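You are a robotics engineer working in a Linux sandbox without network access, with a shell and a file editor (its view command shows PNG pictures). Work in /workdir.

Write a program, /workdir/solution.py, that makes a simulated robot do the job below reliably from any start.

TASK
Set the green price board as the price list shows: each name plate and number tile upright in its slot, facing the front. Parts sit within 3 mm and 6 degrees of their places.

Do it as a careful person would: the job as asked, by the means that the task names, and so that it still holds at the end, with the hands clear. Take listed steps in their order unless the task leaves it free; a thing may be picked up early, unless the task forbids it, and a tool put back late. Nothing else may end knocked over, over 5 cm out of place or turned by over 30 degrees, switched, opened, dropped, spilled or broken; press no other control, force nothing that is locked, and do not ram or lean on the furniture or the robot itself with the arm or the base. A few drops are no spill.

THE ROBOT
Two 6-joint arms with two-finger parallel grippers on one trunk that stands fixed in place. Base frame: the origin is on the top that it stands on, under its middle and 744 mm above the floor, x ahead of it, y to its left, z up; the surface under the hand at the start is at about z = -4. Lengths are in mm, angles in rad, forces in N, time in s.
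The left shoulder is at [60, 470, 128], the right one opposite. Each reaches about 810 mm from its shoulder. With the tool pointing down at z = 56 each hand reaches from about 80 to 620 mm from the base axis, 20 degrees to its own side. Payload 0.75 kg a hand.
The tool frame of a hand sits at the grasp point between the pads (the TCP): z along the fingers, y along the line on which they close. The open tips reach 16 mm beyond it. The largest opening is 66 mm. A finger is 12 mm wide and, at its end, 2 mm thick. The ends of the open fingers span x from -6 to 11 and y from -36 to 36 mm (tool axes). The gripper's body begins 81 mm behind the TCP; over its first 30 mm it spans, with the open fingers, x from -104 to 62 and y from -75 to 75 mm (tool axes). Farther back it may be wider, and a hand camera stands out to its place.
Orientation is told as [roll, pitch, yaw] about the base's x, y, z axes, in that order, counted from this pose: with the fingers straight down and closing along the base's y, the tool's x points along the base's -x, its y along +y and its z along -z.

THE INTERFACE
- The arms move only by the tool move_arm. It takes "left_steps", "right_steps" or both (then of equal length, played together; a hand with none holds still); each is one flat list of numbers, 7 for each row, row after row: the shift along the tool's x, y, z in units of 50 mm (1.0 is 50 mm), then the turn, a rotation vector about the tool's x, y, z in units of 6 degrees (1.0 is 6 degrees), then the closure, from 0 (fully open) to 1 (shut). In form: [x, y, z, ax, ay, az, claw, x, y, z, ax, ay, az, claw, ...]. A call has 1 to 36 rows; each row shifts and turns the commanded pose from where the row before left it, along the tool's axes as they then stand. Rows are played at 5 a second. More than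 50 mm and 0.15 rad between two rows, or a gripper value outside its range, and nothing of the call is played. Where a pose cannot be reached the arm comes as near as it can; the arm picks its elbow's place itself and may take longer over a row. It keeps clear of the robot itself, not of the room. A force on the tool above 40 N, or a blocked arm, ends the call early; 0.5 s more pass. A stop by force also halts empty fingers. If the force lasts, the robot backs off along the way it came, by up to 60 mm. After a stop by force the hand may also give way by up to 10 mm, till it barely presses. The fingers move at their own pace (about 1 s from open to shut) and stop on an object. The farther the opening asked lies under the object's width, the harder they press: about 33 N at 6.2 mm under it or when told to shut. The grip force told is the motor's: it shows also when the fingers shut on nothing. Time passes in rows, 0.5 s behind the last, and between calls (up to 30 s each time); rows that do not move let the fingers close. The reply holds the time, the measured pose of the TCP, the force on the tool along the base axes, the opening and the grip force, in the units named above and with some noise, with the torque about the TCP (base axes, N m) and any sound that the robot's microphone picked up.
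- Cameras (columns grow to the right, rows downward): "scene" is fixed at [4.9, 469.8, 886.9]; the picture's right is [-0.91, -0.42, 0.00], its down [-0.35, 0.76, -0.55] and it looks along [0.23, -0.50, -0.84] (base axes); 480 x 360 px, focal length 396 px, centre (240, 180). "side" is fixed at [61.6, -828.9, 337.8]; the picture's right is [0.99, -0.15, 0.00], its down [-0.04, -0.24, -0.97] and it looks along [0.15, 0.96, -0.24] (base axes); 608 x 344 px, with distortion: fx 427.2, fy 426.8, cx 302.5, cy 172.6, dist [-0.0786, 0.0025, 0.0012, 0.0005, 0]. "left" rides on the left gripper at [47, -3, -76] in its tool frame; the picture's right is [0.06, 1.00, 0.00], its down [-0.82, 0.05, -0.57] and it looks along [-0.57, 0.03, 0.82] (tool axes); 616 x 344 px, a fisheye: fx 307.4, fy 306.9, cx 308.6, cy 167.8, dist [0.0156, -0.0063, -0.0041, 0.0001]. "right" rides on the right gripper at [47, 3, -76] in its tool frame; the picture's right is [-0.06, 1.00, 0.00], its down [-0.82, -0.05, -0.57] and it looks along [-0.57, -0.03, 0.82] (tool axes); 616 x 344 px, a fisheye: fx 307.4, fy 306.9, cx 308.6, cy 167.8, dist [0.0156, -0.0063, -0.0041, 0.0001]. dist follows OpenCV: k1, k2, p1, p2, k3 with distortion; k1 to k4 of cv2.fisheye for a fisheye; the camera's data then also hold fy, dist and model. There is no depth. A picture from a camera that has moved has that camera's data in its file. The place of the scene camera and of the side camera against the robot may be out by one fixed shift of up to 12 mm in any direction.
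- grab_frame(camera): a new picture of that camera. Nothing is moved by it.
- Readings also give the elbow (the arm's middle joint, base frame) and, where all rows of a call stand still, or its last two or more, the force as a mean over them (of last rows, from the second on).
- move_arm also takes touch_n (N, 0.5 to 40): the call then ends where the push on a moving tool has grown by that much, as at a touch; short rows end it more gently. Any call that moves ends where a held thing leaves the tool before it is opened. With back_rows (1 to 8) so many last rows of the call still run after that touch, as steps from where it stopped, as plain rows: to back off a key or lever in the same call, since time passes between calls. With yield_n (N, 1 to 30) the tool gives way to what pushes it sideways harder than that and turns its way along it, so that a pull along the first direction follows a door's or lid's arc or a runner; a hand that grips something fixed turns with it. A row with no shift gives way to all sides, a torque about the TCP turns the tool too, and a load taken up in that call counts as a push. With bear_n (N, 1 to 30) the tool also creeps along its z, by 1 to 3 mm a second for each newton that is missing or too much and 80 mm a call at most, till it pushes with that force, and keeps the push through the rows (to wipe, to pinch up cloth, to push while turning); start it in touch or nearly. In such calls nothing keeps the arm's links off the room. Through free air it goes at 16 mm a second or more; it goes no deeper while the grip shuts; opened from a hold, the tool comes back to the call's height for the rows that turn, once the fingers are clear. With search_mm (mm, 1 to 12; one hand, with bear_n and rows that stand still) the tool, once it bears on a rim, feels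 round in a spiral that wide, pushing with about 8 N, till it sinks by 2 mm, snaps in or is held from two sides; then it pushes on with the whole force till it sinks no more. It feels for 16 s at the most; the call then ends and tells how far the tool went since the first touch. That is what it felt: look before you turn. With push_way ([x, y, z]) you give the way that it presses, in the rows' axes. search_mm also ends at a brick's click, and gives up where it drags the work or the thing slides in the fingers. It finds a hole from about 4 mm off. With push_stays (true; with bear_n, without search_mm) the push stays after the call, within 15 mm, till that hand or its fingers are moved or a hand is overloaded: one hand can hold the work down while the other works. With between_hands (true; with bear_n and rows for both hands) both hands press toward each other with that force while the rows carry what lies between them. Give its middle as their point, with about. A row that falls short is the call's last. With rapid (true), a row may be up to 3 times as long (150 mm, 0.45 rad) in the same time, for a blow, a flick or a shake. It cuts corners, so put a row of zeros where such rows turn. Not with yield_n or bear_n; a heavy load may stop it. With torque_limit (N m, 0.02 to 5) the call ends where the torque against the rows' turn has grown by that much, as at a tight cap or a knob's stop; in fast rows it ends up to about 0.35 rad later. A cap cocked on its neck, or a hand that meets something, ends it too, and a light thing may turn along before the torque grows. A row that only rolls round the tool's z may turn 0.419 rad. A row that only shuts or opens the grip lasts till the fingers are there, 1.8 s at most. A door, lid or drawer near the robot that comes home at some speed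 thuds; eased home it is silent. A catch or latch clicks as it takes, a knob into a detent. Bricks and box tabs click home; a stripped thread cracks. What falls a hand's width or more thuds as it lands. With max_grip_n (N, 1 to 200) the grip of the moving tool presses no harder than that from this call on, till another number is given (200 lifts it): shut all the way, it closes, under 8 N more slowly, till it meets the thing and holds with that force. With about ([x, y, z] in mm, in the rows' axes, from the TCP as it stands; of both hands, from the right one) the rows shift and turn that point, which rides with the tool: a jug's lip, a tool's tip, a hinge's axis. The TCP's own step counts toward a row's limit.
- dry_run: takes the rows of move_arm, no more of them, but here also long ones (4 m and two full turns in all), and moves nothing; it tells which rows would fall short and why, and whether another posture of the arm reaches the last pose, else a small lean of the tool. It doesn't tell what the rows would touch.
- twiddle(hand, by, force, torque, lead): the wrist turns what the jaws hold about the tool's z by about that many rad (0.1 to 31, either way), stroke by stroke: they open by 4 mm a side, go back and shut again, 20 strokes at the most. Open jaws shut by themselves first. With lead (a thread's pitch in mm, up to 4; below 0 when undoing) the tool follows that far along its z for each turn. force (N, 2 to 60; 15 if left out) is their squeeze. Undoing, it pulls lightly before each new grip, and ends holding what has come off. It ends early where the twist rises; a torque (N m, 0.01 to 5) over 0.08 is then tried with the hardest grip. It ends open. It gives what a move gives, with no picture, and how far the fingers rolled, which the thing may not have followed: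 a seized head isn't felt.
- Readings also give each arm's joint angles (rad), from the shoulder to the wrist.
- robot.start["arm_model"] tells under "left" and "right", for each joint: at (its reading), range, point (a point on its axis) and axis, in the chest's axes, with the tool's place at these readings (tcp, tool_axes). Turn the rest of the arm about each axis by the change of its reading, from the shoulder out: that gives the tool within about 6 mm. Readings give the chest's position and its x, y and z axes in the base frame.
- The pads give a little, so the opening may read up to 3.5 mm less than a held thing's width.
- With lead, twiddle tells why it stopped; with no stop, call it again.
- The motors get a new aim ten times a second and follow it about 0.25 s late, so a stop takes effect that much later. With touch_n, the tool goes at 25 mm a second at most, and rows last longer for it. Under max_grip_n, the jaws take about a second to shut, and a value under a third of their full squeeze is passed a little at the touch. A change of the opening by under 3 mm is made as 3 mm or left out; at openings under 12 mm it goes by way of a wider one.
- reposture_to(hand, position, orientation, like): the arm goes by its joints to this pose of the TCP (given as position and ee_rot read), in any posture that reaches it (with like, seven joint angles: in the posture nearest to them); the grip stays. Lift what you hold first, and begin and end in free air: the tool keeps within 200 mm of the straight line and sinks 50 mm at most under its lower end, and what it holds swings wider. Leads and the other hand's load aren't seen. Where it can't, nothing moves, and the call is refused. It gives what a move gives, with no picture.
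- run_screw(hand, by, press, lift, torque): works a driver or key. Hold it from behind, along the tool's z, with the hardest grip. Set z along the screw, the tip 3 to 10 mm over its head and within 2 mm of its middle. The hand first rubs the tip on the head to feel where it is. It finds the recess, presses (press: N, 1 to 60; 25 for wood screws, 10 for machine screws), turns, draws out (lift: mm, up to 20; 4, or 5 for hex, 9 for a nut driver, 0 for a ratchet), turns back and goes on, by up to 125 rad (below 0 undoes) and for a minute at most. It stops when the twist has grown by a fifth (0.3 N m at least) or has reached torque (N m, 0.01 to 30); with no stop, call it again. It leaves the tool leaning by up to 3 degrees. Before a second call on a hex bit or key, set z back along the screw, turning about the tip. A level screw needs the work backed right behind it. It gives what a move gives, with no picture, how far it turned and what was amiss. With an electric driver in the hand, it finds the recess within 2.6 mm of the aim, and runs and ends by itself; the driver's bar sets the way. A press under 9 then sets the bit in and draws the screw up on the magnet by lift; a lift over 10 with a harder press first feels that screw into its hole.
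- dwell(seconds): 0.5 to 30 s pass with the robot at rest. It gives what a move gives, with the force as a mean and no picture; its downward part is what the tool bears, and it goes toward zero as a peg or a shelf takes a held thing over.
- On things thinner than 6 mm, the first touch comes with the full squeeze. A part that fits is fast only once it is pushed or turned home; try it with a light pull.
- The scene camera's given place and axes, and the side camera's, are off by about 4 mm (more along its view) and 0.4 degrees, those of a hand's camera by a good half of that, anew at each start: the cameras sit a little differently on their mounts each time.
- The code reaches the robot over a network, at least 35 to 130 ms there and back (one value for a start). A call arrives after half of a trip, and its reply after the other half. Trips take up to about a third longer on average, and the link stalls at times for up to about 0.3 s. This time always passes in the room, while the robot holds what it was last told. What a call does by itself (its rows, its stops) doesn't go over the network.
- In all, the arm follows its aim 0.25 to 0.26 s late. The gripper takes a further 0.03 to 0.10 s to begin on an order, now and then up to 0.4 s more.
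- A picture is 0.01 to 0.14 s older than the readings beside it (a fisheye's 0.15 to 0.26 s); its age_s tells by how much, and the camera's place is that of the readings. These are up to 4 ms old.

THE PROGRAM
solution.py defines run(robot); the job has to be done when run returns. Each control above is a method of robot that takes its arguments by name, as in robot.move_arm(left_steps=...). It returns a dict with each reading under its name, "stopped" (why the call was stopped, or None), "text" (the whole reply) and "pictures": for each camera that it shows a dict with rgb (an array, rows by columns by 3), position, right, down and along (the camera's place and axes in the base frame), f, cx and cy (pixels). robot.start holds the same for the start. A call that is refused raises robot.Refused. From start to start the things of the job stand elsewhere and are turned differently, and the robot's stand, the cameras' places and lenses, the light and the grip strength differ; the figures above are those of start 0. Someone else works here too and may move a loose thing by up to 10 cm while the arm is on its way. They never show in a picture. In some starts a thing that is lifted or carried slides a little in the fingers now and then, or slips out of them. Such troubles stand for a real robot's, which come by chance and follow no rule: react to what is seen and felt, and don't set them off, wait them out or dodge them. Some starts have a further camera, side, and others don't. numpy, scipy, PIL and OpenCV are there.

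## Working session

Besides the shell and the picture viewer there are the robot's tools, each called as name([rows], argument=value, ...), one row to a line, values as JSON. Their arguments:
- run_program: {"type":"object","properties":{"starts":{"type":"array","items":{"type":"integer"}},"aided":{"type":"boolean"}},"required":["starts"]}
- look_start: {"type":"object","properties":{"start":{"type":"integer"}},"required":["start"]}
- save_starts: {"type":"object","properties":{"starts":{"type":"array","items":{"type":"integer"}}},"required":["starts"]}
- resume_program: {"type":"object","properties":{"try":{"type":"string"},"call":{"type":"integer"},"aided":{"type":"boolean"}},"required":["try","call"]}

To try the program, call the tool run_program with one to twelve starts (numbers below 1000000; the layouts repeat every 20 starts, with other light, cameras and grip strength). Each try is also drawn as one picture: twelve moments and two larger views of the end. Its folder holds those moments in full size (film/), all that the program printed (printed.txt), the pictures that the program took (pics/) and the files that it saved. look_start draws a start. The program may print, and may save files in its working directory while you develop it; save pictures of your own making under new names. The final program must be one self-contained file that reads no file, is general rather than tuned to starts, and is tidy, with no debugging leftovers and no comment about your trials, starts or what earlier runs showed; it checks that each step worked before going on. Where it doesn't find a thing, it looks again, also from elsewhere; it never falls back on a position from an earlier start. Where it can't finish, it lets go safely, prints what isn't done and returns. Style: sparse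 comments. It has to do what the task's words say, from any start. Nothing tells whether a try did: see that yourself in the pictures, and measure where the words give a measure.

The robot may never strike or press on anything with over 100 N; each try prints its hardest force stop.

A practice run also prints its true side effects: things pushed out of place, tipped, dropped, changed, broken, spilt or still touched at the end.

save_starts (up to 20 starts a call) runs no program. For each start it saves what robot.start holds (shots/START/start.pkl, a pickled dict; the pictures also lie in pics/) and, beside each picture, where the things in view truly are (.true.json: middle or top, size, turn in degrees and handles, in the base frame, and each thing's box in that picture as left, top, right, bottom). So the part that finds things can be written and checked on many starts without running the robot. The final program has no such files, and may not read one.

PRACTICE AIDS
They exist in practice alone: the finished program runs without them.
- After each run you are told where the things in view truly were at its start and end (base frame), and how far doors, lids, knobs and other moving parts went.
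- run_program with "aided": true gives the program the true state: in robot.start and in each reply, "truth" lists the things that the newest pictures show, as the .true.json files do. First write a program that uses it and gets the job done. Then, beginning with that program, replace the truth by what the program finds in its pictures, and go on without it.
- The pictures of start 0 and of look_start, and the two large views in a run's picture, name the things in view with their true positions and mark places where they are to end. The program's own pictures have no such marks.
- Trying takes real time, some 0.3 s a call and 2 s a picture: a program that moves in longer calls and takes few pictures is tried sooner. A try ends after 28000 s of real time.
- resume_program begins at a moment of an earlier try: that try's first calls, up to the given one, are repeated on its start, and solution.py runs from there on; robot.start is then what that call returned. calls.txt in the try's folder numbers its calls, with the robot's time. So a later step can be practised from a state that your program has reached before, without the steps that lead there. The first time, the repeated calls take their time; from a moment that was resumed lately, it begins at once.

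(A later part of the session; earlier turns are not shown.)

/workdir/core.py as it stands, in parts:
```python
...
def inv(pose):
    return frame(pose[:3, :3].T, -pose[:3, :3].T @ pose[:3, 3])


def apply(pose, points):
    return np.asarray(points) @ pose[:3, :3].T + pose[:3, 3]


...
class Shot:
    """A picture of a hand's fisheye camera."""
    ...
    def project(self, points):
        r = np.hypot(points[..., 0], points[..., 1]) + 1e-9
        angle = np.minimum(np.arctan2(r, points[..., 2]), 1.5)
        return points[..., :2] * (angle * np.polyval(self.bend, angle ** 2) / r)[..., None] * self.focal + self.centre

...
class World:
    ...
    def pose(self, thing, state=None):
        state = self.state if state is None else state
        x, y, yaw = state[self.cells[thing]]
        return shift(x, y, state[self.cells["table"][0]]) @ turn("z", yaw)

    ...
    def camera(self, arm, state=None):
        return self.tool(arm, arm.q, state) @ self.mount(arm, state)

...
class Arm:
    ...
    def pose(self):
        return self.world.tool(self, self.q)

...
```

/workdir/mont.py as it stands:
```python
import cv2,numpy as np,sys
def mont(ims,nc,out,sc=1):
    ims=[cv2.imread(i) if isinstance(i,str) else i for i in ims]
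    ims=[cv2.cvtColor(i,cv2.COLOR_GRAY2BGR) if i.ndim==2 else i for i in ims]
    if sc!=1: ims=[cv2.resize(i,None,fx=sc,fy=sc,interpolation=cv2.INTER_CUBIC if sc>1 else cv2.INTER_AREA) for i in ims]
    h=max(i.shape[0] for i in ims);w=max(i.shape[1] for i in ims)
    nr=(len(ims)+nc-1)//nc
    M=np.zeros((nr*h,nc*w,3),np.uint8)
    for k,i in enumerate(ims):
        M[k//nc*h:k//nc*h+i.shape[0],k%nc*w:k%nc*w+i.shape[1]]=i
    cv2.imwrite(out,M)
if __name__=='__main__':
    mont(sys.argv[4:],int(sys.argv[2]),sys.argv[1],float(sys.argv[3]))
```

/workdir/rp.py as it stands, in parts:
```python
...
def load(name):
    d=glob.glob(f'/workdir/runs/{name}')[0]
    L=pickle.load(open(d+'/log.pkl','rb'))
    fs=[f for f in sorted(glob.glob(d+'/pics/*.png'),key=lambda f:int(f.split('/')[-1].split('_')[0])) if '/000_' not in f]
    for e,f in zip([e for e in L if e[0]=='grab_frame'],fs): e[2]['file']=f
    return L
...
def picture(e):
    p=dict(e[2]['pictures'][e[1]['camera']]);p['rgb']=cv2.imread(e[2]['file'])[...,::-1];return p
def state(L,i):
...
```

```bash
cd /workdir && cat src/8_task.py
```

```text
# ---------------------------------------------------------------- the job

Plan = collections.namedtuple("Plan", "merit arm grip poses")
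PAD = np.array([4.0, 0.0, 10.0])
# Hand poses (x, y, z, yaw, lean) from which the table is searched.
LOOKOUTS = [[(200, 340, 320, 0, -10), (210, 90, 300, -10, 5)],
            [(120, 230, 300, -10, -10), (130, 90, 300, -10, -8), (270, 90, 300, -10, 20)],
            [(250, 450, 320, -45, 0), (300, 300, 320, -20, 5), (300, 150, 320, 10, 15), (300, 40, 300, -30, 20)]]


def grip_pose(part, way, lean):
    """The hand's pose on a part: fingers on its faces, the camera to its left (way 1) or right (-1)."""
    along, depth = (0, 20) if part.width == TILE else (41, 17)
    return (shift(-way * along, 0, TALL - depth) @ turn("z", (1 - way) * np.pi / 2) @ DOWN
            @ turn("y", -lean * DEG) @ shift(*-PAD))


def near_end(hold):
    """Which end of a held part is on the camera's side: 1 for its right, -1 for its left."""
    return np.sign(hold[0, 0])


def entering(part, near, along, across, height, slant):
    """A part's pose over its seat, with its near bottom corner thus displaced and leading the way."""
    corner = near * part.width / 2
    angle = slant * (6 if part.width == TILE else 2.5) * DEG
    return shift(corner + near * along, across, height) @ turn("y", near * angle) @ shift(-corner)


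class Job:
    def __init__(self, robot):
        self.world, self.faults = World(), (Trouble, robot.Refused)
        self.arms = [Arm(robot, side, self.world) for side in ("left", "right")]
        self.slots = [slot for thing in self.world.things for slot in thing.slots + thing.rests]
        self.wanted, self.trouble = {}, None

    def use(self, arm):
        for other in self.arms:
            if other is not arm:
                other.park()

    def reaches(self, arm, poses):
        self.use(arm)
        return arm.reaches(poses)

    def ease(self, arm, poses, shape=BODY):
        """How comfortably the arm holds the poses; below zero it cannot."""
        leeway = min(self.world.joints(arm, pose)[1] for pose in poses) - 0.08
        if leeway < -0.1:
            return leeway
        body = np.vstack([apply(pose, shape) for pose in poses])
        return min(leeway, (np.linalg.norm(body[:, :2] - arm.chain.shoulder[:2], axis=1).min() - 45) / 200,
                   (np.linalg.norm(body[:, :2], axis=1).min() - 45) / 100, (self.world.headroom(body, 6) - 4) / 50)

    def prepare(self):
        for arm in self.arms:
            arm.align()
            arm.rise(max(0.0, 280 - arm.pose()[2, 3]), 32)
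            arm.park()
            arm.calibrate()

    def missing(self):
        return [thing.name for thing in (*self.world.things, self.world.sheet) if not thing.found]

    def survey(self):
        """Looks over the table from more and more places, until everything is found."""
        for lookouts in LOOKOUTS:
            for arm in self.arms if self.missing() else ():
                self.use(arm)
                for lookout in lookouts:
                    self.scan(arm, arm.peer(arm.station(*lookout)))
        if self.missing():
            raise Trouble("not found: " + ", ".join(self.missing()))

    def scan(self, arm, shot):
        """Brings the places up to date; returns the things that the shot confirms."""
        world = self.world
        seen = [thing for thing in world.things if thing.found and world.track(arm, shot, thing)]
        if arm.pose()[2, 3] > 200:
            seen += [thing for thing in world.things if not thing.found and world.discover(arm, shot, thing)]
        if world.board.found and arm.pose()[2, 3] > 170 and world.discover_sheet(arm, shot):
            seen.append(world.sheet)
        return seen

    def read(self, faces):
        """Takes pictures until each of the faces has been seen clearly."""
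        world, reader, used = self.world, Reader(self.world, faces), [np.full(3, np.inf)]
        while not reader.done() and len(used) < 7:
            self.survey()
            views = ((arm, pose) for arm, pose in reader.vantages(self.arms)
                     if np.linalg.norm(pose[:3, 3] - used, axis=1).min() > 30 and self.ease(arm, [pose]) > 0.1
                     and world.headroom(apply(pose, hand_points(WIDE)), 25) > 25)
            arm, pose = next((view for view in itertools.islice(views, 20) if self.reaches(view[0], view[1:])), (0, 0))
            if not arm:
                break
            shot = arm.peer(pose)
            used.append(pose[:3, 3])
            self.scan(arm, shot)
            if reader.thing.found:
                reader.offer(shot, inv(world.camera(arm)) @ world.pose(reader.thing))
        return faces

    def choose(self):
        """Gives each slot of the board the part whose lettering matches the list."""
        world = self.world
        stock = world.plates.slots + world.tiles.slots
        for _ in range(3):
            self.survey()
            listed = self.read(list_faces(world.sheet))
            for holder in (world.plates, world.tiles):
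                for slot, face in zip(holder.slots, self.read([slot_face(slot) for slot in holder.slots])):
                    slot.part.face = face
            likeness = np.array([[face.likeness(slot.part.face) for slot in stock] for face in listed])
            pairs = zip(*linear_sum_assignment(-likeness))
            self.wanted = {world.board.slots[i]: stock[k].part for i, k in pairs if likeness[i, k] > 0.78}
            if len(self.wanted) == len(listed):
                break
            world.sheet.found = False

    def docking(self, slot, part, hold):
        """The hand's outermost poses while it puts the part into the slot."""
        seat, near = self.world.seat(slot), near_end(hold)
        return [seat @ pose @ inv(hold) for pose in (shift(z=70), entering(part, near, 0, 0, 8, 1), np.eye(4))]

    def plans(self, part, source, target):
        """The arms and grips that suit both slots, the best first."""
        stand, plans = self.world.seat(source), []
        for arm, way, lean in itertools.product(self.arms, (1, -1), range(-36, 37, 6)):
            grip = grip_pose(part, way, lean)
            poses = [shift(z=z) @ stand @ grip for z in (80, 0)] + self.docking(target, part, inv(grip))
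            ease = self.ease(arm, poses)
            if ease > 0:
                roll = max(abs(self.world.joints(arm, pose)[0][5]) for pose in poses[1:3])
                plans.append(Plan(min(ease, 0.4) - 0.01 * abs(lean) - 0.03 * roll, arm, grip, poses))
        return sorted(plans, key=lambda plan: -plan.merit)

    def plan(self, source, target):
        """The next slot and the way to it: the target, or one from which the other arm can go on."""
        part = source.part
        ways = [(plan.merit + 0.3, target, plan) for plan in self.plans(part, source, target)]
        for stop in self.vacancies(part) if not ways or ways[0][0] < 0.15 else ():
            onward = self.plans(part, stop, target)
            if onward and stop is not target:
                ways += [(min(plan.merit, onward[0].merit), stop, plan) for plan in self.plans(part, source, stop)]
        for _, slot, plan in sorted(ways, key=lambda way: -way[0])[:24]:
            if self.reaches(plan.arm, plan.poses):
                return slot, plan
        raise Trouble("out of reach")

    def vacancies(self, part):
        return [slot for slot in self.slots if slot.width == part.width and slot.vacant()]

    def look(self, arm, thing, must=False):
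        """A picture from where the hand is, which has to agree with the known places."""
        shot = arm.shoot()
        seen = [other for other in self.world.things if self.world.track(arm, shot, other)]
        if thing in seen:
            thing.doubted = False
        elif must and not thing.doubted:
            thing.found, thing.doubted = False, True
        if self.missing():
            raise Trouble("no longer there: " + ", ".join(self.missing()))
        return shot

    def check_hold(self, arm, slot):
        """Looks at the held part against changing backgrounds, to tell how it has slid in the fingers."""
        shots, part, near = [], arm.part, near_end(arm.hold)
        for along, across, height in ((12 + part.width / 5, -14, 76), (0, -9, 66), (14, 12, 70), (0, 8, 66)):
            arm.travel(self.world.seat(slot) @ entering(part, near, along, across, height, 0) @ inv(arm.hold))
            shots.append(self.look(arm, slot.thing, must=not shots))
            if len(shots) > 1:
                view = inv(self.world.mount(arm)) @ arm.hold
                move, _, sure = edge_on(shots[-2:], view, part.width, apply(inv(arm.hold), PAD))
                if sure:
                    break
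        arm.hold = arm.hold @ move

    def take(self, arm, slot, grip):
        def above(height):
            return shift(z=height) @ self.world.seat(slot) @ grip

        arm.gap = WIDE
        arm.travel(above(80))
        self.look(arm, slot.thing, must=True)
        arm.gap = NARROW
        arm.glide([above(34)], 15)
        self.look(arm, slot.thing)
        arm.glide([above(28), above(0)], 12)
        arm.settle(above(0), PAD)
        arm.seize(slot.part, above(0), grip)
        slot.part = None
        arm.rise(25, 8)

    def put(self, arm, slot):
        for across in (0, 1.5, -1.5):
            self.check_hold(arm, slot)
            if self.ease(arm, self.docking(slot, arm.part, arm.hold)) < -0.06:
                raise Trouble("out of reach")
            if self.insert(arm, slot, across):
                arm.part, slot.part = None, arm.part
                arm.set_gap(18.0)
                arm.rise(45)
                return self.check_seat(arm, slot)
            arm.rise(55)
        raise Trouble("it does not enter its slot")

    def insert(self, arm, slot, across):
        """Dips the near corner into the slot, draws it against the slot's end and lowers the rest."""
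        def at(*entry):
            return self.world.seat(slot) @ entering(arm.part, near, *entry) @ inv(arm.hold)

        def press(*entries, stride=4):
            arm.glide([at(*entry) for entry in entries], stride, free=False)
            return apply(inv(self.world.seat(slot)) @ arm.pose(), corner)

        near, rim, draw = near_end(arm.hold), slot.depth, 2.0 * (slot in slot.thing.slots)
        corner = apply(arm.hold, (near * arm.part.width / 2, 0, 0))
        if press((0, 0, 60, 0.2), (0, 0, rim + 18, 0.6), stride=12)[2] > rim + 24:
            return False
        self.look(arm, slot.thing)
        arm.glide([at(-3.5, across, rim + 6, 1)], 8)
        arm.settle(at(-3.5, across, rim + 5, 1), corner)
        # A part that catches on the bevel slides off it when rubbed along it.
        for push in (0, 2, 4):
            press((-3.5, across, rim - 3 - push, 1))
            press((draw, across, rim - 5 - push, 1))
            spot = press((draw, across / 2, rim - 8 - push, 0.6))
            if spot[2] < rim - 5:
                return any(press((along, 0, height, 0.15))[2] < 5 for along, height in ((draw / 2, 1), (0, -2)))
            across -= 0.8 * spot[1]
        return False

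    def check_seat(self, arm, slot):
        shot = self.look(arm, slot.thing)
        view = inv(self.world.camera(arm)) @ self.world.seat(slot)
        _, moved, sure = edge_on([shot], view, slot.width, np.array([0, 0, slot.depth]), slot.depth - 3)
        if moved or not sure:
            slot.part.spot, slot.part = self.world.seat(slot)[:3, 3], None
            raise Trouble("it is not seated")

    def stow(self, arm, best=None):
        """Puts the held part into the best slot if the arm can, else into the handiest empty one."""
        self.survey()
        self.use(arm)
        eases = {slot: self.ease(arm, self.docking(slot, arm.part, arm.hold)) for slot in self.vacancies(arm.part)}
        if max(eases.values(), default=0) <= 0:
            raise Trouble("no slot is in reach")
        self.put(arm, best if eases.get(best, 0) > 0 else max(eases, key=eases.get))

    def set_down(self, arm):
        """Leaves the held part on a clear spot of the table."""
        self.use(arm)
        shape = apply(arm.hold, arm.part.corners)
        for x, y in itertools.product((300, 220, 380), (300, 380, 220, 140, 460)):
            pose = arm.station(x, y, 0)
            pose = shift(z=self.world.level + 1 - apply(pose, shape)[:, 2].min()) @ pose
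            if self.ease(arm, [pose]) > 0 and self.world.headroom(apply(pose, np.vstack([shape, hand_points(WIDE)])), 30) > 0:
                arm.travel(shift(z=40) @ pose)
                arm.glide([pose], 8, free=False)
                arm.part = None
                arm.set_gap(WIDE)
                return arm.rise(80)
        raise Trouble("the table has no room")

    def let_go(self):
        for arm, step in itertools.product(self.arms, (self.stow, self.stow, self.set_down)):
            if arm.part and (arm.upright or step == self.set_down):
                self.attempt(step, arm)

    def advance(self, slot):
        """Brings the slot's part one step nearer to it."""
        part = self.wanted[slot]
        self.survey()
        arm = next((arm for arm in self.arms if arm.part), None)
        source = next((other for other in self.slots if other.part is part), None)
        if arm and arm.part is not part:
            raise Trouble("a hand is full")
        if arm and arm.upright:
            self.stow(arm, slot)
        elif not (source is slot or slot.vacant()):
            raise Trouble("the slot is taken")
        elif source:
            stop, plan = self.plan(source, slot)
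            self.take(plan.arm, source, plan.grip)
            self.put(plan.arm, stop)
        elif arm or part.spot is not None:
            Rescue(self, part, slot).run()
        else:
            raise Trouble("a part is lost")

    def undone(self):
        return [slot for slot in self.world.board.slots if not slot.part or slot.part is not self.wanted.get(slot)]

    def turn_of(self, slot):
        """Tiles before plates, the lowest step first, and on a step towards the camera of the hand that fills it."""
        source = next((other for other in self.slots if other.part is self.wanted[slot]), None)
        plans = self.plans(self.wanted[slot], source, slot) if source else []
        return slot.width, slot.seat[2, 3], slot.seat[0, 3] * (near_end(inv(plans[0].grip)) if plans else 1)

    def attempt(self, step, *args):
        """Whether the step worked; if not, the hands draw back."""
        try:
            step(*args)
            return True
        except self.faults as trouble:
            self.trouble = trouble
        for arm in self.arms:
            with contextlib.suppress(*self.faults):
                room = self.world.headroom(apply(arm.pose(), arm.outline()), 10)
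                if room < 15:
                    arm.rise(20 - room)
        return False

    def fill(self, slot):
        patience = 18
        while patience > 0 and slot in self.undone():
            patience -= 1 if self.attempt(self.advance, slot) else 3
        self.let_go()

    def work(self):
        if not all(any(self.attempt(step) for _ in range(3)) for step in (self.prepare, self.choose)):
            return
        for slot in 2 * sorted(self.wanted, key=self.turn_of):
            self.fill(slot)

    def finish(self):
        self.let_go()
        for arm in self.arms:
            self.attempt(arm.park)
        for slot in self.undone():
            step, column = divmod(self.slots.index(slot), 4)
            print(f"Not done: {('bottom', 'middle', 'top')[step]} line, " + (f"digit {column}" if column else "name"))
        print(f"Last trouble: {self.trouble}" if self.undone() else "The price board is set.")


def run(robot):
    job = Job(robot)
    try:
        job.work()
    finally:
        job.finish()
```

```bash
cd /workdir && ls runs | tail -20; for d in runs/020_*; do echo == $d; grep -E " R |TROUBLE" $d/notes.txt | cut -c1-210; done; cat rp.py
```

```text
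016_start14
016_start21
016_start26
016_start37
016_start7
017_start100
017_start101
017_start102
017_start111
018_start40
018_start41
018_start43
018_start44
018_start46
018_start48
019_start0
020_start40
020_start41
020_start43
020_start44
== runs/020_start40
[69] seize R right o4.8 True pad [ 0.2 -0.  31.8] F[ 0.3 -0.9  3.9]
[72] R DROP 0.11861596168395827
[80] R locate 2.3 [ 219.  -295.4   26.3] tilt 1 yaw 75 up[-0.  0.  1.] true number one t [3.  1.4 0.7] tilt 0 yaw -106.0
[80] way_round R [ 1.4 -0.4 -0.2 -0.7] False
[88] seize R right o4.8 True pad [-0.3  0.  31.4] F[ 0.1 -0.6  1.7]
[105] R END True [303.7 -11.3  63.5] tilt 0 yaw -99 up[0. 0. 1.] true number one t [4.3 1.3 0.5] tilt 0 yaw -99.0
[112] seize R right o4.8 True pad [ 0.3 -0.  31.7] F[ 1.  -0.4  2.4]
[115] R DROP 0.8323372691648385
[123] R locate 4.3 [305.3 -82.3  72.7] tilt 140 yaw -94 up[ 0.1  0.6 -0.8] true number four  [3.7 1.3 1.3] tilt 39 yaw -95.0
[123] way_round R [ 3.  -0.1 -0.6  0.1] False
[123] picks R 150 right span 34.0 upright False pad [-0.  -2.1 23.9] z [ 0.   0.7 -0.7] room 3
[130] seize R right o32.8 False pad [-0.  -1.6 24.9] F[-0.7  1.   5.7]
[135] way_round R [ 3.  -0.1 -0.6  0.1] True
[135] sight R off [ 0. -0.  0.  0. -0.  0.] [322.1  -1.4 309.7] tilt 112 yaw 180 up[ 0.3 -0.9 -0.4] true number four  [ 2.9  4.4 -2.7] tilt 111 yaw 179.0
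[139] seize R left o4.9 False pad [-0.8  0.  12.5] F[-4.2  3.   0.1]
[146] way_round R [ 3.  -0.1 -0.6  0.1] True
[146] sight R off [ 0. -0.  0. -0. -0.  0.] [320.1  -1.3 312.9] tilt 90 yaw -93 up[-1. -0.  0.] true number four  [-1.1  3.3  5.1] tilt 90 yaw -3.0
[149] seize R right o4.9 True pad [ 1.2  0.  30.7] F[-3.6 -3.5  0.5]
[170] R END True [295.3 -67.1  63.5] tilt 0 yaw -99 up[0. 0. 1.] true number four  [3.7 1.1 0.5] tilt 1 yaw -99.0
[178] seize R right o4.8 True pad [ 0.3 -0.  31.9] F[ 1.1 -0.9  1.3]
[181] R DROP 0.9592681415496515
[189] R locate 0.8 [ 288.7 -108.2   63.5] tilt 0 yaw 82 up[0. 0. 1.] true number eight [3.3 1.2 0.5] tilt 0 yaw -99.0
[189] way_round R [ 1.6 -0.2  0.4 -0.8] False
[189] R END True [ 289.  -108.6   63.5] tilt 0 yaw -99 up[0. 0. 1.] true number eight [3.  1.6 0.5] tilt 0 yaw -99.0
[198] seize R left o4.9 True pad [-41.3   0.   35.9] F[ 3.2 -2.6 -0.9]
[201] R DROP 0.403375469665757
[209] R locate 1.7 [325.8 232.3  68.3] tilt 169 yaw 87 up[-0.2  0.  -1. ] true kiwi name pl [ 4.2 -0.3  0.7] tilt 10 yaw -94.0
[209] way_round R [ 1.4 -1.1  0.  -0.9] False
[209] picks R 223 left span 6.0 upright True pad [41.  0. 35.] z [-0.2  0.  -1. ] room 3
[216] seize R left o4.9 True pad [39.9  0.  34.6] F[0.7 0.2 3. ]
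[232] R END True [271.5 111.5  31.6] tilt 0 yaw -99 up[0. 0. 1.] true kiwi name pl [ 4.5 -0.5  0.4] tilt 0 yaw -99.0
[240] seize R left o4.9 True pad [-40.8   0.   35.2] F[-0.2 -0.4  3. ]
[243] R DROP 0.1000114541470426
[251] R locate 5.0 [238.7 305.6  20.1] tilt 75 yaw -97 up[ 0.  -1.   0.3] true avocado name [ 5.3 -0.6  1.9] tilt 75 yaw -97.0
[251] way_round R [ 4.3 -0.  -3.2  0. ] True
[251] picks R 0 
[267] R locate 3.0 [146.9 370.2  -0.1] tilt 83 yaw 38 up[-0.  -1.   0.1] true avocado name [ 4.1 -0.2 -2.9] tilt 90 yaw -142.0
[277] R locate 8.9 [146.7 370.1  -2.5] tilt 88 yaw -142 up[-0.  1.  0.] true avocado name [ 4.3 -0.1 -0.5] tilt 90 yaw -142.0
[277] way_round R [ 5.3  0.  -4.9 -0. ] False
[277] picks R 7 left span 52.0 upright False pad [-24.4  -1.5  26. ] z [ 0.5  0.9 -0. ] room 2
[284] attempt TROUBLE advance [4] a fallen part cannot be gripped
[293] R locate 3.1 [147.4 370.2  -0.5] tilt 84 yaw -141 up[0.  1.  0.1] true avocado name [ 3.6 -0.2 -2.5] tilt 90 yaw -142.0
[303] R locate 8.9 [147.  370.3  -2.7] tilt 91 yaw 38 up[ 0.  1. -0.] true avocado name [ 4.  -0.3 -0.3] tilt 90 yaw -142.0
[303] way_round R [ 5.2  0.  -4.9 -0. ] False
[303] picks R 7 left span 52.0 upright False pad [-24.4  -1.5  26. ] z [ 0.5  0.9 -0. ] room 2
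[310] attempt TROUBLE advance [4] a fallen part cannot be gripped
[319] R locate 3.1 [147.6 370.2  -0.8] tilt 84 yaw 39 up[-0.  -1.   0.1] true avocado name [ 3.4 -0.2 -2.2] tilt 90 yaw -142.0
[329] R locate 8.8 [147.2 370.2  -2.3] tilt 88 yaw 38 up[ 0. -1.  0.] true avocado name [ 3.8 -0.2 -0.7] tilt 90 yaw -142.0
[329] way_round R [ 5.2  0.  -5.  -0. ] False
[329] picks R 7 left span 52.0 upright False pad [-24.4  -1.5  26. ] z [ 0.5  0.9 -0. ] room 3
[336] attempt TROUBLE advance [4] a fallen part cannot be gripped
[345] R locate 3.1 [147.9 370.1  -0.2] tilt 84 yaw -142 up[0.  1.  0.1] true avocado name [ 3.1 -0.1 -2.8] tilt 90 yaw -142.0
[355] R locate 8.9 [147.5 370.3  -2.1] tilt 88 yaw 39 up[-0. -1.  0.] true avocado name [ 3.5 -0.3 -0.9] tilt 90 yaw -142.0
[355] way_round R [ 5.3  0.  -5.  -0. ] False
[355] picks R 7 left span 52.0 upright False pad [-24.4  -1.5  26. ] z [ 0.5  0.9 -0. ] room 3
[362] attempt TROUBLE advance [4] a fallen part cannot be gripped
[371] R locate 3.1 [148.1 370.2  -0.3] tilt 96 yaw -142 up[ 0.  -1.  -0.1] true avocado name [ 2.9 -0.2 -2.7] tilt 90 yaw -142.0
[381] R locate 8.9 [147.7 370.2  -2.1] tilt 92 yaw -142 up[-0. -1. -0.] true avocado name [ 3.3 -0.2 -0.9] tilt 90 yaw -142.0
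[381] way_round R [ 5.3  0.  -4.9 -0. ] True
[381] picks R 6 left span 52.0 upright False pad [-24.4  -1.5  26. ] z [ 0.5  0.9 -0. ] room 3
[387] attempt TROUBLE advance [4] a fallen part cannot be gripped
[396] R locate 3.1 [148.2 370.2  -0.5] tilt 96 yaw 39 up[-0.   1.  -0.1] true avocado name [ 2.8 -0.2 -2.5] tilt 90 yaw -142.0
[406] R locate 8.9 [147.6 370.4  -2.3] tilt 89 yaw 39 up[ 0. -1.  0.] true avocado name [ 3.4 -0.4 -0.7] tilt 90 yaw -142.0
[406] way_round R [ 5.3  0.  -5.1 -0. ] False
[406] picks R 6 left span 52.0 upright False pad [-24.4  -1.5  26. ] z [ 0.5  0.9 -0. ] room 3
[412] attempt TROUBLE advance [4] a fallen part cannot be gripped
[412] R END False [323.  104.2  64.5] tilt 0 yaw -99 up[0. 0. 1.] true kiwi name pl [-47.    6.8 -32.5] tilt 0 yaw -99.0
== runs/020_start41
[82] seize R right o5.0 True pad [-1.   0.  32.4] F[ 0.3 -0.5  1.9]
[85] R DROP 0.33727499668125416
[93] R locate 1.0 [ 145.5 -213.1   40.5] tilt 87 yaw -1 up[-0.9  0.5  0.1] true number one t [ 7.5  2.1 -4.5] tilt 90 yaw -174.0
[93] way_round R [ 0.  -1.9 -0.  -1.9] True
[93] picks R 1 right span 52.0 upright False pad [ 8.1  2.1 26. ] z [ 0.7 -0.7  0. ] room 1
[100] seize R right o51.5 False pad [ 7.7  2.4 26. ] F[1.  0.7 6.5]
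[107] way_round R [ 0.  -1.9 -0.  -1.9] True
[107] sight R off [ 0. -0. -0.  0. -0. -0.] [320.1   0.9 306.3] tilt 150 yaw 70 up[ 0.2  0.5 -0.9] true number one t [4.9 8.1 0.7] tilt 30 yaw -118.0
[110] seize R left o5.3 False pad [-0.3  0.  15. ] F[-1.6  3.7  0.1]
[118] way_round R [ 0.  -1.9 -0.  -1.9] True
[118] sight R off [-0. -0.  0.  0. -0.  0.] [219.4   0.3 310.9] tilt 45 yaw 89 up[ 0.7 -0.   0.7] true number one t [1.6 5.7 4.1] tilt 137 yaw -90.0
[123] seize R right o5.0 True pad [ 0.1 -0.  35.9] F[-0.2 -0.8  0.8]
[143] R END True [257.2  15.9  63. ] tilt 0 yaw -109 up[0. 0. 1.] true number one t [ 1.8  3.1 -0. ] tilt 180 yaw 71.0
[150] seize R right o5.0 True pad [ 0.5 -0.  31.3] F[-0.4 -0.3  3.4]
[153] R DROP 0.9804205580638476
[161] R locate 1.8 [230.9 -33.9  78.3] tilt 178 yaw -109 up[-0.  0. -1.] true number four  [ 2.1  1.9 -1.3] tilt 0 yaw -109.0
[161] way_round R [ 1.4 -1.  -0.3 -0.8] False
[161] picks R 328 right span 6.0 upright True pad [ 0.  0. 32.] z [ 0.  0. -1.] room 3
[171] seize R right o5.0 True pad [-0.4  0.  32.5] F[ 0.5 -1.2  0.9]
[187] R END True [238.8 -37.3  63. ] tilt 0 yaw -109 up[0. 0. 1.] true number four  [ 2.2  2.3 -0. ] tilt 0 yaw -109.0
[194] seize R right o5.0 True pad [ 0.4 -0.  32.1] F[0.8 0.  1.6]
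[197] R DROP 0.9662642004504184
[205] R locate 1.1 [52.  -3.9 33.2] tilt 9 yaw 84 up[0.2 0.  1. ] true number zero  [  41.  -183.1   -7.2] tilt 0 yaw -83.0
[231] R locate 2.8 [ 46.6 -22.5  30.6] tilt 1 yaw -116 up[-0.  0.  1.] true number zero  [  46.4 -164.5   -4.6] tilt 0 yaw -83.0
[231] way_round R [ 0.1 -3.4 -0.1 -3.5] True
[231] picks R 12 right span 34.0 upright False pad [-0.   2.1 23.9] z [-0.  -0.7 -0.7] room 2
[248] attempt TROUBLE advance [7] the fingers missed it
[259] R locate 1.2 [ 49.6 -15.3  32.9] tilt 179 yaw 74 up[ 0.  0. -1.] true number zero  [  43.4 -171.7   -6.9] tilt 0 yaw -83.0
[285] R locate 2.8 [ 46.4 -23.3  31.1] tilt 3 yaw 66 up[0. 0. 1.] true number zero  [  46.6 -163.7   -5.1] tilt 0 yaw -83.0
[285] way_round R [ 0.1 -3.5 -0.1 -3.5] False
[285] picks R 10 right span 34.0 upright False pad [-0.   2.1 23.9] z [-0.  -0.7 -0.7] room 2
[302] attempt TROUBLE advance [7] the fingers missed it
[313] R locate 1.2 [51.6 -7.1 34.4] tilt 19 yaw 84 up[ 0.3 -0.   0.9] true number zero  [  41.4 -179.9   -8.4] tilt 0 yaw -83.0
[339] R locate 2.8 [ 46.9 -22.6  31.7] tilt 175 yaw 67 up[ 0.1  0.  -1. ] true number zero  [  46.1 -164.4   -5.7] tilt 0 yaw -83.0
[339] way_round R [ 0.1 -3.4 -0.1 -3.5] False
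[339] picks R 9 right span 34.0 upright False pad [-0.   2.6 39.5] z [-0.  -0.5 -0.9] room 1
[349] attempt TROUBLE advance [7] right arm: right hand out of reach, approached as far as the arm can
[357] R locate 1.2 [51.8 -5.  32.7] tilt 171 yaw 84 up[ 0.2 -0.  -1. ] true number zero  [  41.2 -182.    -6.7] tilt 0 yaw -83.0
[383] R locate 2.7 [ 46.8 -22.6  31.3] tilt 4 yaw 65 up[ 0.1 -0.   1. ] true number zero  [  46.2 -164.4   -5.3] tilt 0 yaw -83.0
[383] way_round R [ 0.1 -3.5 -0.1 -3.5] False
[383] picks R 10 right span 34.0 upright False pad [-0.   2.1 23.9] z [-0.  -0.7 -0.7] room 2
[393] attempt TROUBLE advance [7] a fallen part cannot be gripped
[402] R locate 1.2 [ 50.8 -10.2  32.5] tilt 179 yaw -100 up[-0.  0. -1.] true number zero  [  42.2 -176.8   -6.5] tilt 0 yaw -83.0
[428] R locate 2.9 [ 45.2 -24.5  30.3] tilt 180 yaw 62 up[ 0.  0. -1.] true number zero  [  47.8 -162.5   -4.3] tilt 0 yaw -83.0
[428] way_round R [ 0.1 -3.4 -0.1 -3.4] False
[428] picks R 14 right span 34.0 upright False pad [-0.   2.1 23.9] z [-0.  -0.7 -0.7] room 2
[445] attempt TROUBLE advance [7] the fingers missed it
[456] R locate 1.2 [51.8 -4.1 33.4] tilt 173 yaw 85 up[ 0.1  0.  -1. ] true number zero  [  41.2 -182.9   -7.4] tilt 0 yaw -83.0
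[482] R locate 2.8 [ 45.4 -24.2  30.7] tilt 180 yaw -117 up[-0.  0. -1.] true number zero  [  47.6 -162.8   -4.7] tilt 0 yaw -83.0
[482] way_round R [ 0.1 -3.5 -0.1 -3.4] False
[482] picks R 14 right span 34.0 upright False pad [-0.   2.1 23.9] z [-0.  -0.7 -0.7] room 2
[497] attempt TROUBLE advance [7] the fingers missed it
[497] R END False [225.1 -76.6  63.2] tilt 0 yaw -109 up[0. 0. 1.] true number eight [ 2.9  2.6 -0.2] tilt 0 yaw -109.0
== runs/020_start43
[51] seize R right o4.7 True pad [-0.5  0.  31.5] F[0.2 1.  2.6]
[54] R DROP 0.2693214882800252
[62] R locate 4.3 [ 213.4 -197.9    3.2] tilt 91 yaw 72 up[-0.  1. -0.] true number zero  [-0.4 -1.1 -0.2] tilt 90 yaw 73.0
[71] R locate 11.6 [ 213.1 -198.1    3.7] tilt 90 yaw -108 up[ 0. -1. -0.] true number zero  [-0.1 -0.9 -0.7] tilt 90 yaw 73.0
[71] way_round R [ 5.9 -0.  -2.2  0. ] False
[71] picks R 164 right span 34.0 upright False pad [ 0.  0. 26.] z [0. 1. 0.] room 3
[79] seize R right o32.9 False pad [-0.  -3.5 25.9] F[-1.  -1.4  9.1]
[84] way_round R [ 5.9 -0.  -2.2  0. ] True
[84] sight R off [ 0. -0. -0. -0. -0. -0.] [220.1  -1.4 305.8] tilt 46 yaw 0 up[ 0.  -0.7  0.7] true number zero  [ 0.9 -2.6 -1.8] tilt 46 yaw 0.0
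[88] seize R left o4.7 True pad [ 1.4  0.  32.2] F[-0.4  1.6  1.9]
[106] R END True [213.   14.6  38.3] tilt 0 yaw -87 up[0. 0. 1.] true number zero  [-1.  -1.6 -0.3] tilt 0 yaw -86.0
[114] seize R right o4.7 True pad [-0.2  0.  32.1] F[1.3 0.  2.1]
[117] R DROP 0.34532816899961616
[125] R locate 1.0 [ 364.1 -196.    54.4] tilt 179 yaw -98 up[ 0. -0. -1.] true number seven [-1.1  0.  -0.4] tilt 0 yaw -98.0
[125] way_round R [ 1.  -0.1 -0.4  0.4] False
[125] picks R 41 right span 6.0 upright False pad [-6.  0. 41.] z [ 0.  0. -1.] room 3
[131] seize R right o5.3 False pad [-6.2  0.  46.7] F[-2.5 -2.3 12.1]
[137] way_round R [ 1.  -0.1 -0.4  0.4] True
[137] sight R off [-0.  0. -0. -0. -0.  0.] [322.2  -0.5 306.9] tilt 89 yaw 84 up[1. 0. 0.] true number seven [-0.2 -2.5 -1.9] tilt 90 yaw -63.0
[140] seize R left o4.7 False pad [-1.5  0.  11.8] F[-1.7  3.5 -0.7]
[147] way_round R [ 1.  -0.1 -0.4  0.4] True
[147] sight R off [-0.  0. -0.  0.  0. -0.] [320.1  -0.4 311.4] tilt 90 yaw 106 up[ 1. -0.  0.] true number seven [ 0.9 -1.6 -1.4] tilt 91 yaw -72.0
[150] seize R right o4.7 True pad [-0.1  0.  30.9] F[-2.6 -2.7  0.3]
[170] R END True [216.1 -41.6  38.4] tilt 0 yaw -87 up[0. 0. 1.] true number seven [-0.1 -2.4 -0.4] tilt 0 yaw -87.0
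[178] seize R right o4.7 True pad [ 0.6 -0.  30.8] F[ 0.4 -0.6  2.5]
[181] R DROP 0.7245101643567502
[189] R locate 0.8 [ 339.5 -151.3   26.3] tilt 179 yaw -3 up[-0.  0. -1.] true number nine  [-0.5 -0.7 -0.3] tilt 0 yaw -2.0
[189] way_round R [ 0.8 -0.1  0.3 -0.3] False
[189] picks R 54 right span 6.0 upright True pad [ 0.  0. 32.] z [-0.4  0.  -0.9] room 1
[196] seize R right o4.7 True pad [ 0.1 -0.  31.9] F[1.3 0.7 2.9]
[211] R END True [318.2 -77.7 102.2] tilt 0 yaw -87 up[0. 0. 1.] true number nine  [-0.2 -1.3 -0.2] tilt 0 yaw -87.0
[221] seize R left o5.0 True pad [40.7  0.  33.9] F[ 0.7 -1.2  2.3]
[224] R DROP 0.22241501182472345
[234] R locate 6.5 [161.9 372.4  20.7] tilt 92 yaw 59 up[ 0.  1. -0.] true avocado name [ 0.1 -2.4  0.3] tilt 90 yaw -121.0
[244] R locate 14.1 [162.2 372.6  20.7] tilt 87 yaw -121 up[-0.   1.   0.1] true avocado name [-0.2 -2.6  0.3] tilt 90 yaw -121.0
[244] way_round R [ 0.  -7.6 -0.  -7.6] True
[244] picks R 10 left span 52.0 upright False pad [51.  0. 26.] z [ 0. -1.  0.] room 2
[274] R locate 5.6 [186.4 409.6  22.6] tilt 89 yaw -134 up[-0. -1.  0.] true avocado name [-0.4 -2.6 -1.6] tilt 90 yaw -133.0
[274] way_round R [ 0.  -3.9 -0.  -3.9] False
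[274] picks R 0 
[274] attempt TROUBLE advance [4] a fallen part cannot be gripped
[284] R locate 5.7 [186.3 409.4  22.9] tilt 91 yaw 46 up[ 0. -1. -0.] true avocado name [-0.3 -2.4 -1.9] tilt 90 yaw -133.0
[284] way_round R [ 0.  -3.9 -0.  -3.9] False
[284] picks R 0 
[284] attempt TROUBLE advance [4] a fallen part cannot be gripped
[294] R locate 6.0 [186.2 409.1  22.3] tilt 88 yaw 47 up[0. 1. 0.] true avocado name [-0.2 -2.1 -1.3] tilt 90 yaw -133.0
[294] way_round R [ 0.  -3.9 -0.  -3.9] True
[294] picks R 0 
[294] attempt TROUBLE advance [4] a fallen part cannot be gripped
[304] R locate 5.7 [186.8 409.5  22.8] tilt 90 yaw 46 up[ 0. -1. -0.] true avocado name [-0.8 -2.5 -1.8] tilt 90 yaw -133.0
[304] way_round R [ 0.  -3.9 -0.  -3.9] False
[304] picks R 0 
[304] attempt TROUBLE advance [4] a fallen part cannot be gripped
[314] R locate 6.3 [186.7 409.6  22.7] tilt 89 yaw -134 up[-0. -1.  0.] true avocado name [-0.7 -2.6 -1.7] tilt 90 yaw -133.0
[314] way_round R [ 0.  -3.9 -0.  -3.9] False
[314] picks R 0 
[314] attempt TROUBLE advance [4] a fallen part cannot be gripped
[324] R locate 6.1 [186.8 409.4  22.9] tilt 90 yaw -134 up[-0. -1.  0.] true avocado name [-0.8 -2.4 -1.9] tilt 90 yaw -133.0
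[324] way_round R [ 0.  -3.9 -0.  -3.9] False
[324] picks R 0 
[324] attempt TROUBLE advance [4] a fallen part cannot be gripped
[324] R END False [256.2 132.3  70.2] tilt 0 yaw -87 up[0. 0. 1.] true kiwi name pl [ 51.8 191.7  -7.2] tilt 0 yaw -127.0
== runs/020_start44
[51] seize R right o4.9 True pad [ 0.6 -0.  33.2] F[3.6 2.5 0.5]
[54] R DROP 0.5349752439690642
[62] R locate 5.1 [ 390.7 -103.2   -5.3] tilt 91 yaw -68 up[-0. -1. -0.] true number eight [ 0.3  1.2 -0.7] tilt 90 yaw -69.0
[71] R locate 12.2 [ 390.8 -103.3   -5.4] tilt 88 yaw -68 up[-0.  1.  0.] true number eight [ 0.2  1.3 -0.6] tilt 90 yaw -69.0
[71] way_round R [ 0.  -6.2 -0.  -6.2] True
[71] picks R 0 
[87] R locate 5.8 [389.  -98.1  -6. ] tilt 90 yaw 112 up[-0. -1. -0.] true number eight [-1.   2.1  0. ] tilt 90 yaw -68.0
[96] R locate 11.8 [389.  -97.8  -6.3] tilt 90 yaw 113 up[-0.  1. -0.] true number eight [-1.   1.8  0.3] tilt 90 yaw -68.0
[96] way_round R [ 0.  -5.6 -0.  -5.3] False
[96] picks R 0 
[96] attempt TROUBLE advance [7] a fallen part cannot be gripped
[105] R locate 5.8 [389.1 -98.   -6.3] tilt 90 yaw -68 up[ 0. -1. -0.] true number eight [-1.1  2.   0.3] tilt 90 yaw -68.0
[114] R locate 11.6 [389.4 -97.8  -6.4] tilt 90 yaw -69 up[0. 1. 0.] true number eight [-1.4  1.8  0.4] tilt 90 yaw -68.0
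[114] way_round R [ 0.  -5.6 -0.  -5.2] True
[114] picks R 0 
[114] attempt TROUBLE advance [7] a fallen part cannot be gripped
[123] R locate 5.7 [389.  -97.8  -6.1] tilt 89 yaw -68 up[0. 1. 0.] true number eight [-1.   1.8  0.1] tilt 90 yaw -68.0
[132] R locate 11.6 [389.4 -97.4  -6.8] tilt 90 yaw 112 up[-0. -1.  0.] true number eight [-1.4  1.4  0.8] tilt 90 yaw -68.0
[132] way_round R [ 0.  -5.6 -0.  -5.3] False
[132] picks R 0 
[132] attempt TROUBLE advance [7] a fallen part cannot be gripped
[141] R locate 5.8 [389.2 -98.   -5.7] tilt 90 yaw 111 up[-0.  1. -0.] true number eight [-1.2  2.  -0.3] tilt 90 yaw -68.0
[150] R locate 11.7 [389.6 -97.5  -6.5] tilt 91 yaw -68 up[ 0.  1. -0.] true number eight [-1.6  1.5  0.5] tilt 90 yaw -68.0
[150] way_round R [ 0.  -5.3 -0.  -5.6] False
[150] picks R 0 
[150] attempt TROUBLE advance [7] a fallen part cannot be gripped
[159] R locate 5.7 [389.6 -97.5  -6.3] tilt 90 yaw 112 up[-0.  1.  0.] true number eight [-1.6  1.5  0.3] tilt 90 yaw -68.0
[168] R locate 11.6 [389.5 -97.4  -6.6] tilt 90 yaw 112 up[-0.  1.  0.] true number eight [-1.5  1.4  0.6] tilt 90 yaw -68.0
[168] way_round R [ 0.  -5.3 -0.  -5.6] True
[168] picks R 0 
[168] attempt TROUBLE advance [7] a fallen part cannot be gripped
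[177] R locate 5.7 [389.6 -98.   -6.1] tilt 90 yaw 111 up[-0.1 -1.  -0. ] true number eight [-1.6  2.   0.1] tilt 90 yaw -68.0
[186] R locate 11.6 [389.7 -97.6  -6.5] tilt 90 yaw -69 up[ 0. -1.  0.] true number eight [-1.7  1.6  0.5] tilt 90 yaw -68.0
[186] way_round R [ 0.  -5.3 -0.  -5.6] False
[186] picks R 0 
[186] attempt TROUBLE advance [7] a fallen part cannot be gripped
[186] R END False [312.7 -62.   61.2] tilt 0 yaw -76 up[0. 0. 1.] true number eight [ 75.3 -34.  -67.2] tilt 90 yaw -68.0
"""Replay helpers: L=load('005_start0'); w,a,sh=scene(L,i)"""
import pickle,glob,sys,cv2,numpy as np
from core import *
import core
from mont import mont
np.set_printoptions(suppress=True,precision=2,linewidth=170)
class R: Refused=KeyError
def load(name):
    d=glob.glob(f'/workdir/runs/{name}')[0]
    L=pickle.load(open(d+'/log.pkl','rb'))
    fs=[f for f in sorted(glob.glob(d+'/pics/*.png'),key=lambda f:int(f.split('/')[-1].split('_')[0])) if '/000_' not in f]
    for e,f in zip([e for e in L if e[0]=='grab_frame'],fs): e[2]['file']=f
    return L
def pics(L): return [i for i,e in enumerate(L) if e[0]=='grab_frame']
def picture(e):
    p=dict(e[2]['pictures'][e[1]['camera']]);p['rgb']=cv2.imread(e[2]['file'])[...,::-1];return p
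def state(L,i):
    st=L[i][3];w=World();w.state=st['x'].copy();w.doubt=None if st['P'] is None else st['P'].copy()
    for t in w.things+[w.sheet]:
        if t.name in st['cells']: w.cells[t]=st['cells'][t.name];t.found=True
        for s,f in zip(t.slots+t.rests,st['filled'].get(t.name,[])): s.part=Part(f) if f else None
    r=R();r.start=L[0][2];arms={}
    for h,d in st['arms'].items():
        a=Arm(r,h,w);a.__dict__.update(d);a.part=Part(d['part']) if d['part'] else None;arms[h]=a
    return w,arms
def scene(L,i):
    w,arms=state(L,i);a=arms[L[i][1]['camera']]
    sh=Shot(picture(L[i]));sh.hide_fingers(a.mount,a.opening)
    prev=[j for j in pics(L) if j<i and L[j][1]['camera']==a.side]
    w.drift(a,abs(a.q-L[prev[-1]][3]['arms'][a.side]['q']).sum() if prev else 9)
    return w,a,sh
def draw(sh,fits,sc=2,gain=1):
    im=cv2.resize((255*(sh.rgb[...,::-1]/255)**(1/gain)).astype(np.uint8),None,fx=sc,fy=sc,interpolation=cv2.INTER_CUBIC)
    for f in fits:
        if f is None or not hasattr(f,'agree') or len(f.agree)!=len(f.edges.marks): continue
        for p,ok in zip(sh.project(apply(f.view,f.edges.marks)),f.agree):
            cv2.circle(im,tuple(np.round(((p+.5)*sc-.5)*8).astype(int)),8,(0,255,0) if ok else (0,0,255),-1,cv2.LINE_AA,3)
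    return im
def truth(L,i):
    tr={}
    for e in L[:i+1]:
        for t in e[2].get('truth') or []: tr[t['name']]=t
    return tr
def rawfit(w,a,sh,t):
    view,jac=w.expect(a,t);return Fit(sh,t.solid(),view,2*jac@w.doubt@jac.T,w.around(w.pose(t),t))
def tpose(t): return shift(*t['centre'])@turn('z',t['yaw']*DEG)@shift(z=-t['size'][2]/2)
def nearest(L,i,c):
    tr=[t for t in L[i][2]['truth'] if t['name'].endswith((' tile','name plate'))]
    return min(tr,key=lambda t:np.linalg.norm(np.array(t['centre'])-c)) if tr else None
```

```bash
cd /workdir && cat > sg.py <<'E'
from rp import *
cases=[('020_start40',135),('020_start40',146),('020_start41',107),('020_start41',118),('020_start43',84),('020_start43',137),('020_start43',147)]
def wire(im,sh,view,part,col,sc=1):
    c=part.corners
    for a in range(8):
        for b in range(a):
            if (c[a]!=c[b]).sum()==1:
                uv=sh.project(apply(view,np.linspace(c[a],c[b],8)))
                cv2.polylines(im,[np.round(((uv+.5)*sc-.5)*8).astype(np.int32)],False,col,1,cv2.LINE_AA,3)
if __name__=='__main__':
    ims=[]
    for r,i in cases:
        L=load(r);w,arms=state(L,i);t=arms[L[i][1]['camera']];g=[a for a in arms.values() if a is not t][0]
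        sh=Shot(picture(L[i]));im=np.ascontiguousarray(sh.rgb[...,::-1].astype(np.uint8))
        wire(im,sh,inv(w.camera(t))@g.pose()@g.hold,g.part,(0,0,255));ims.append(im)
    mont(ims,3,'v/m.png',1)
E
python3 sg.py
```

```text
(no output)
```

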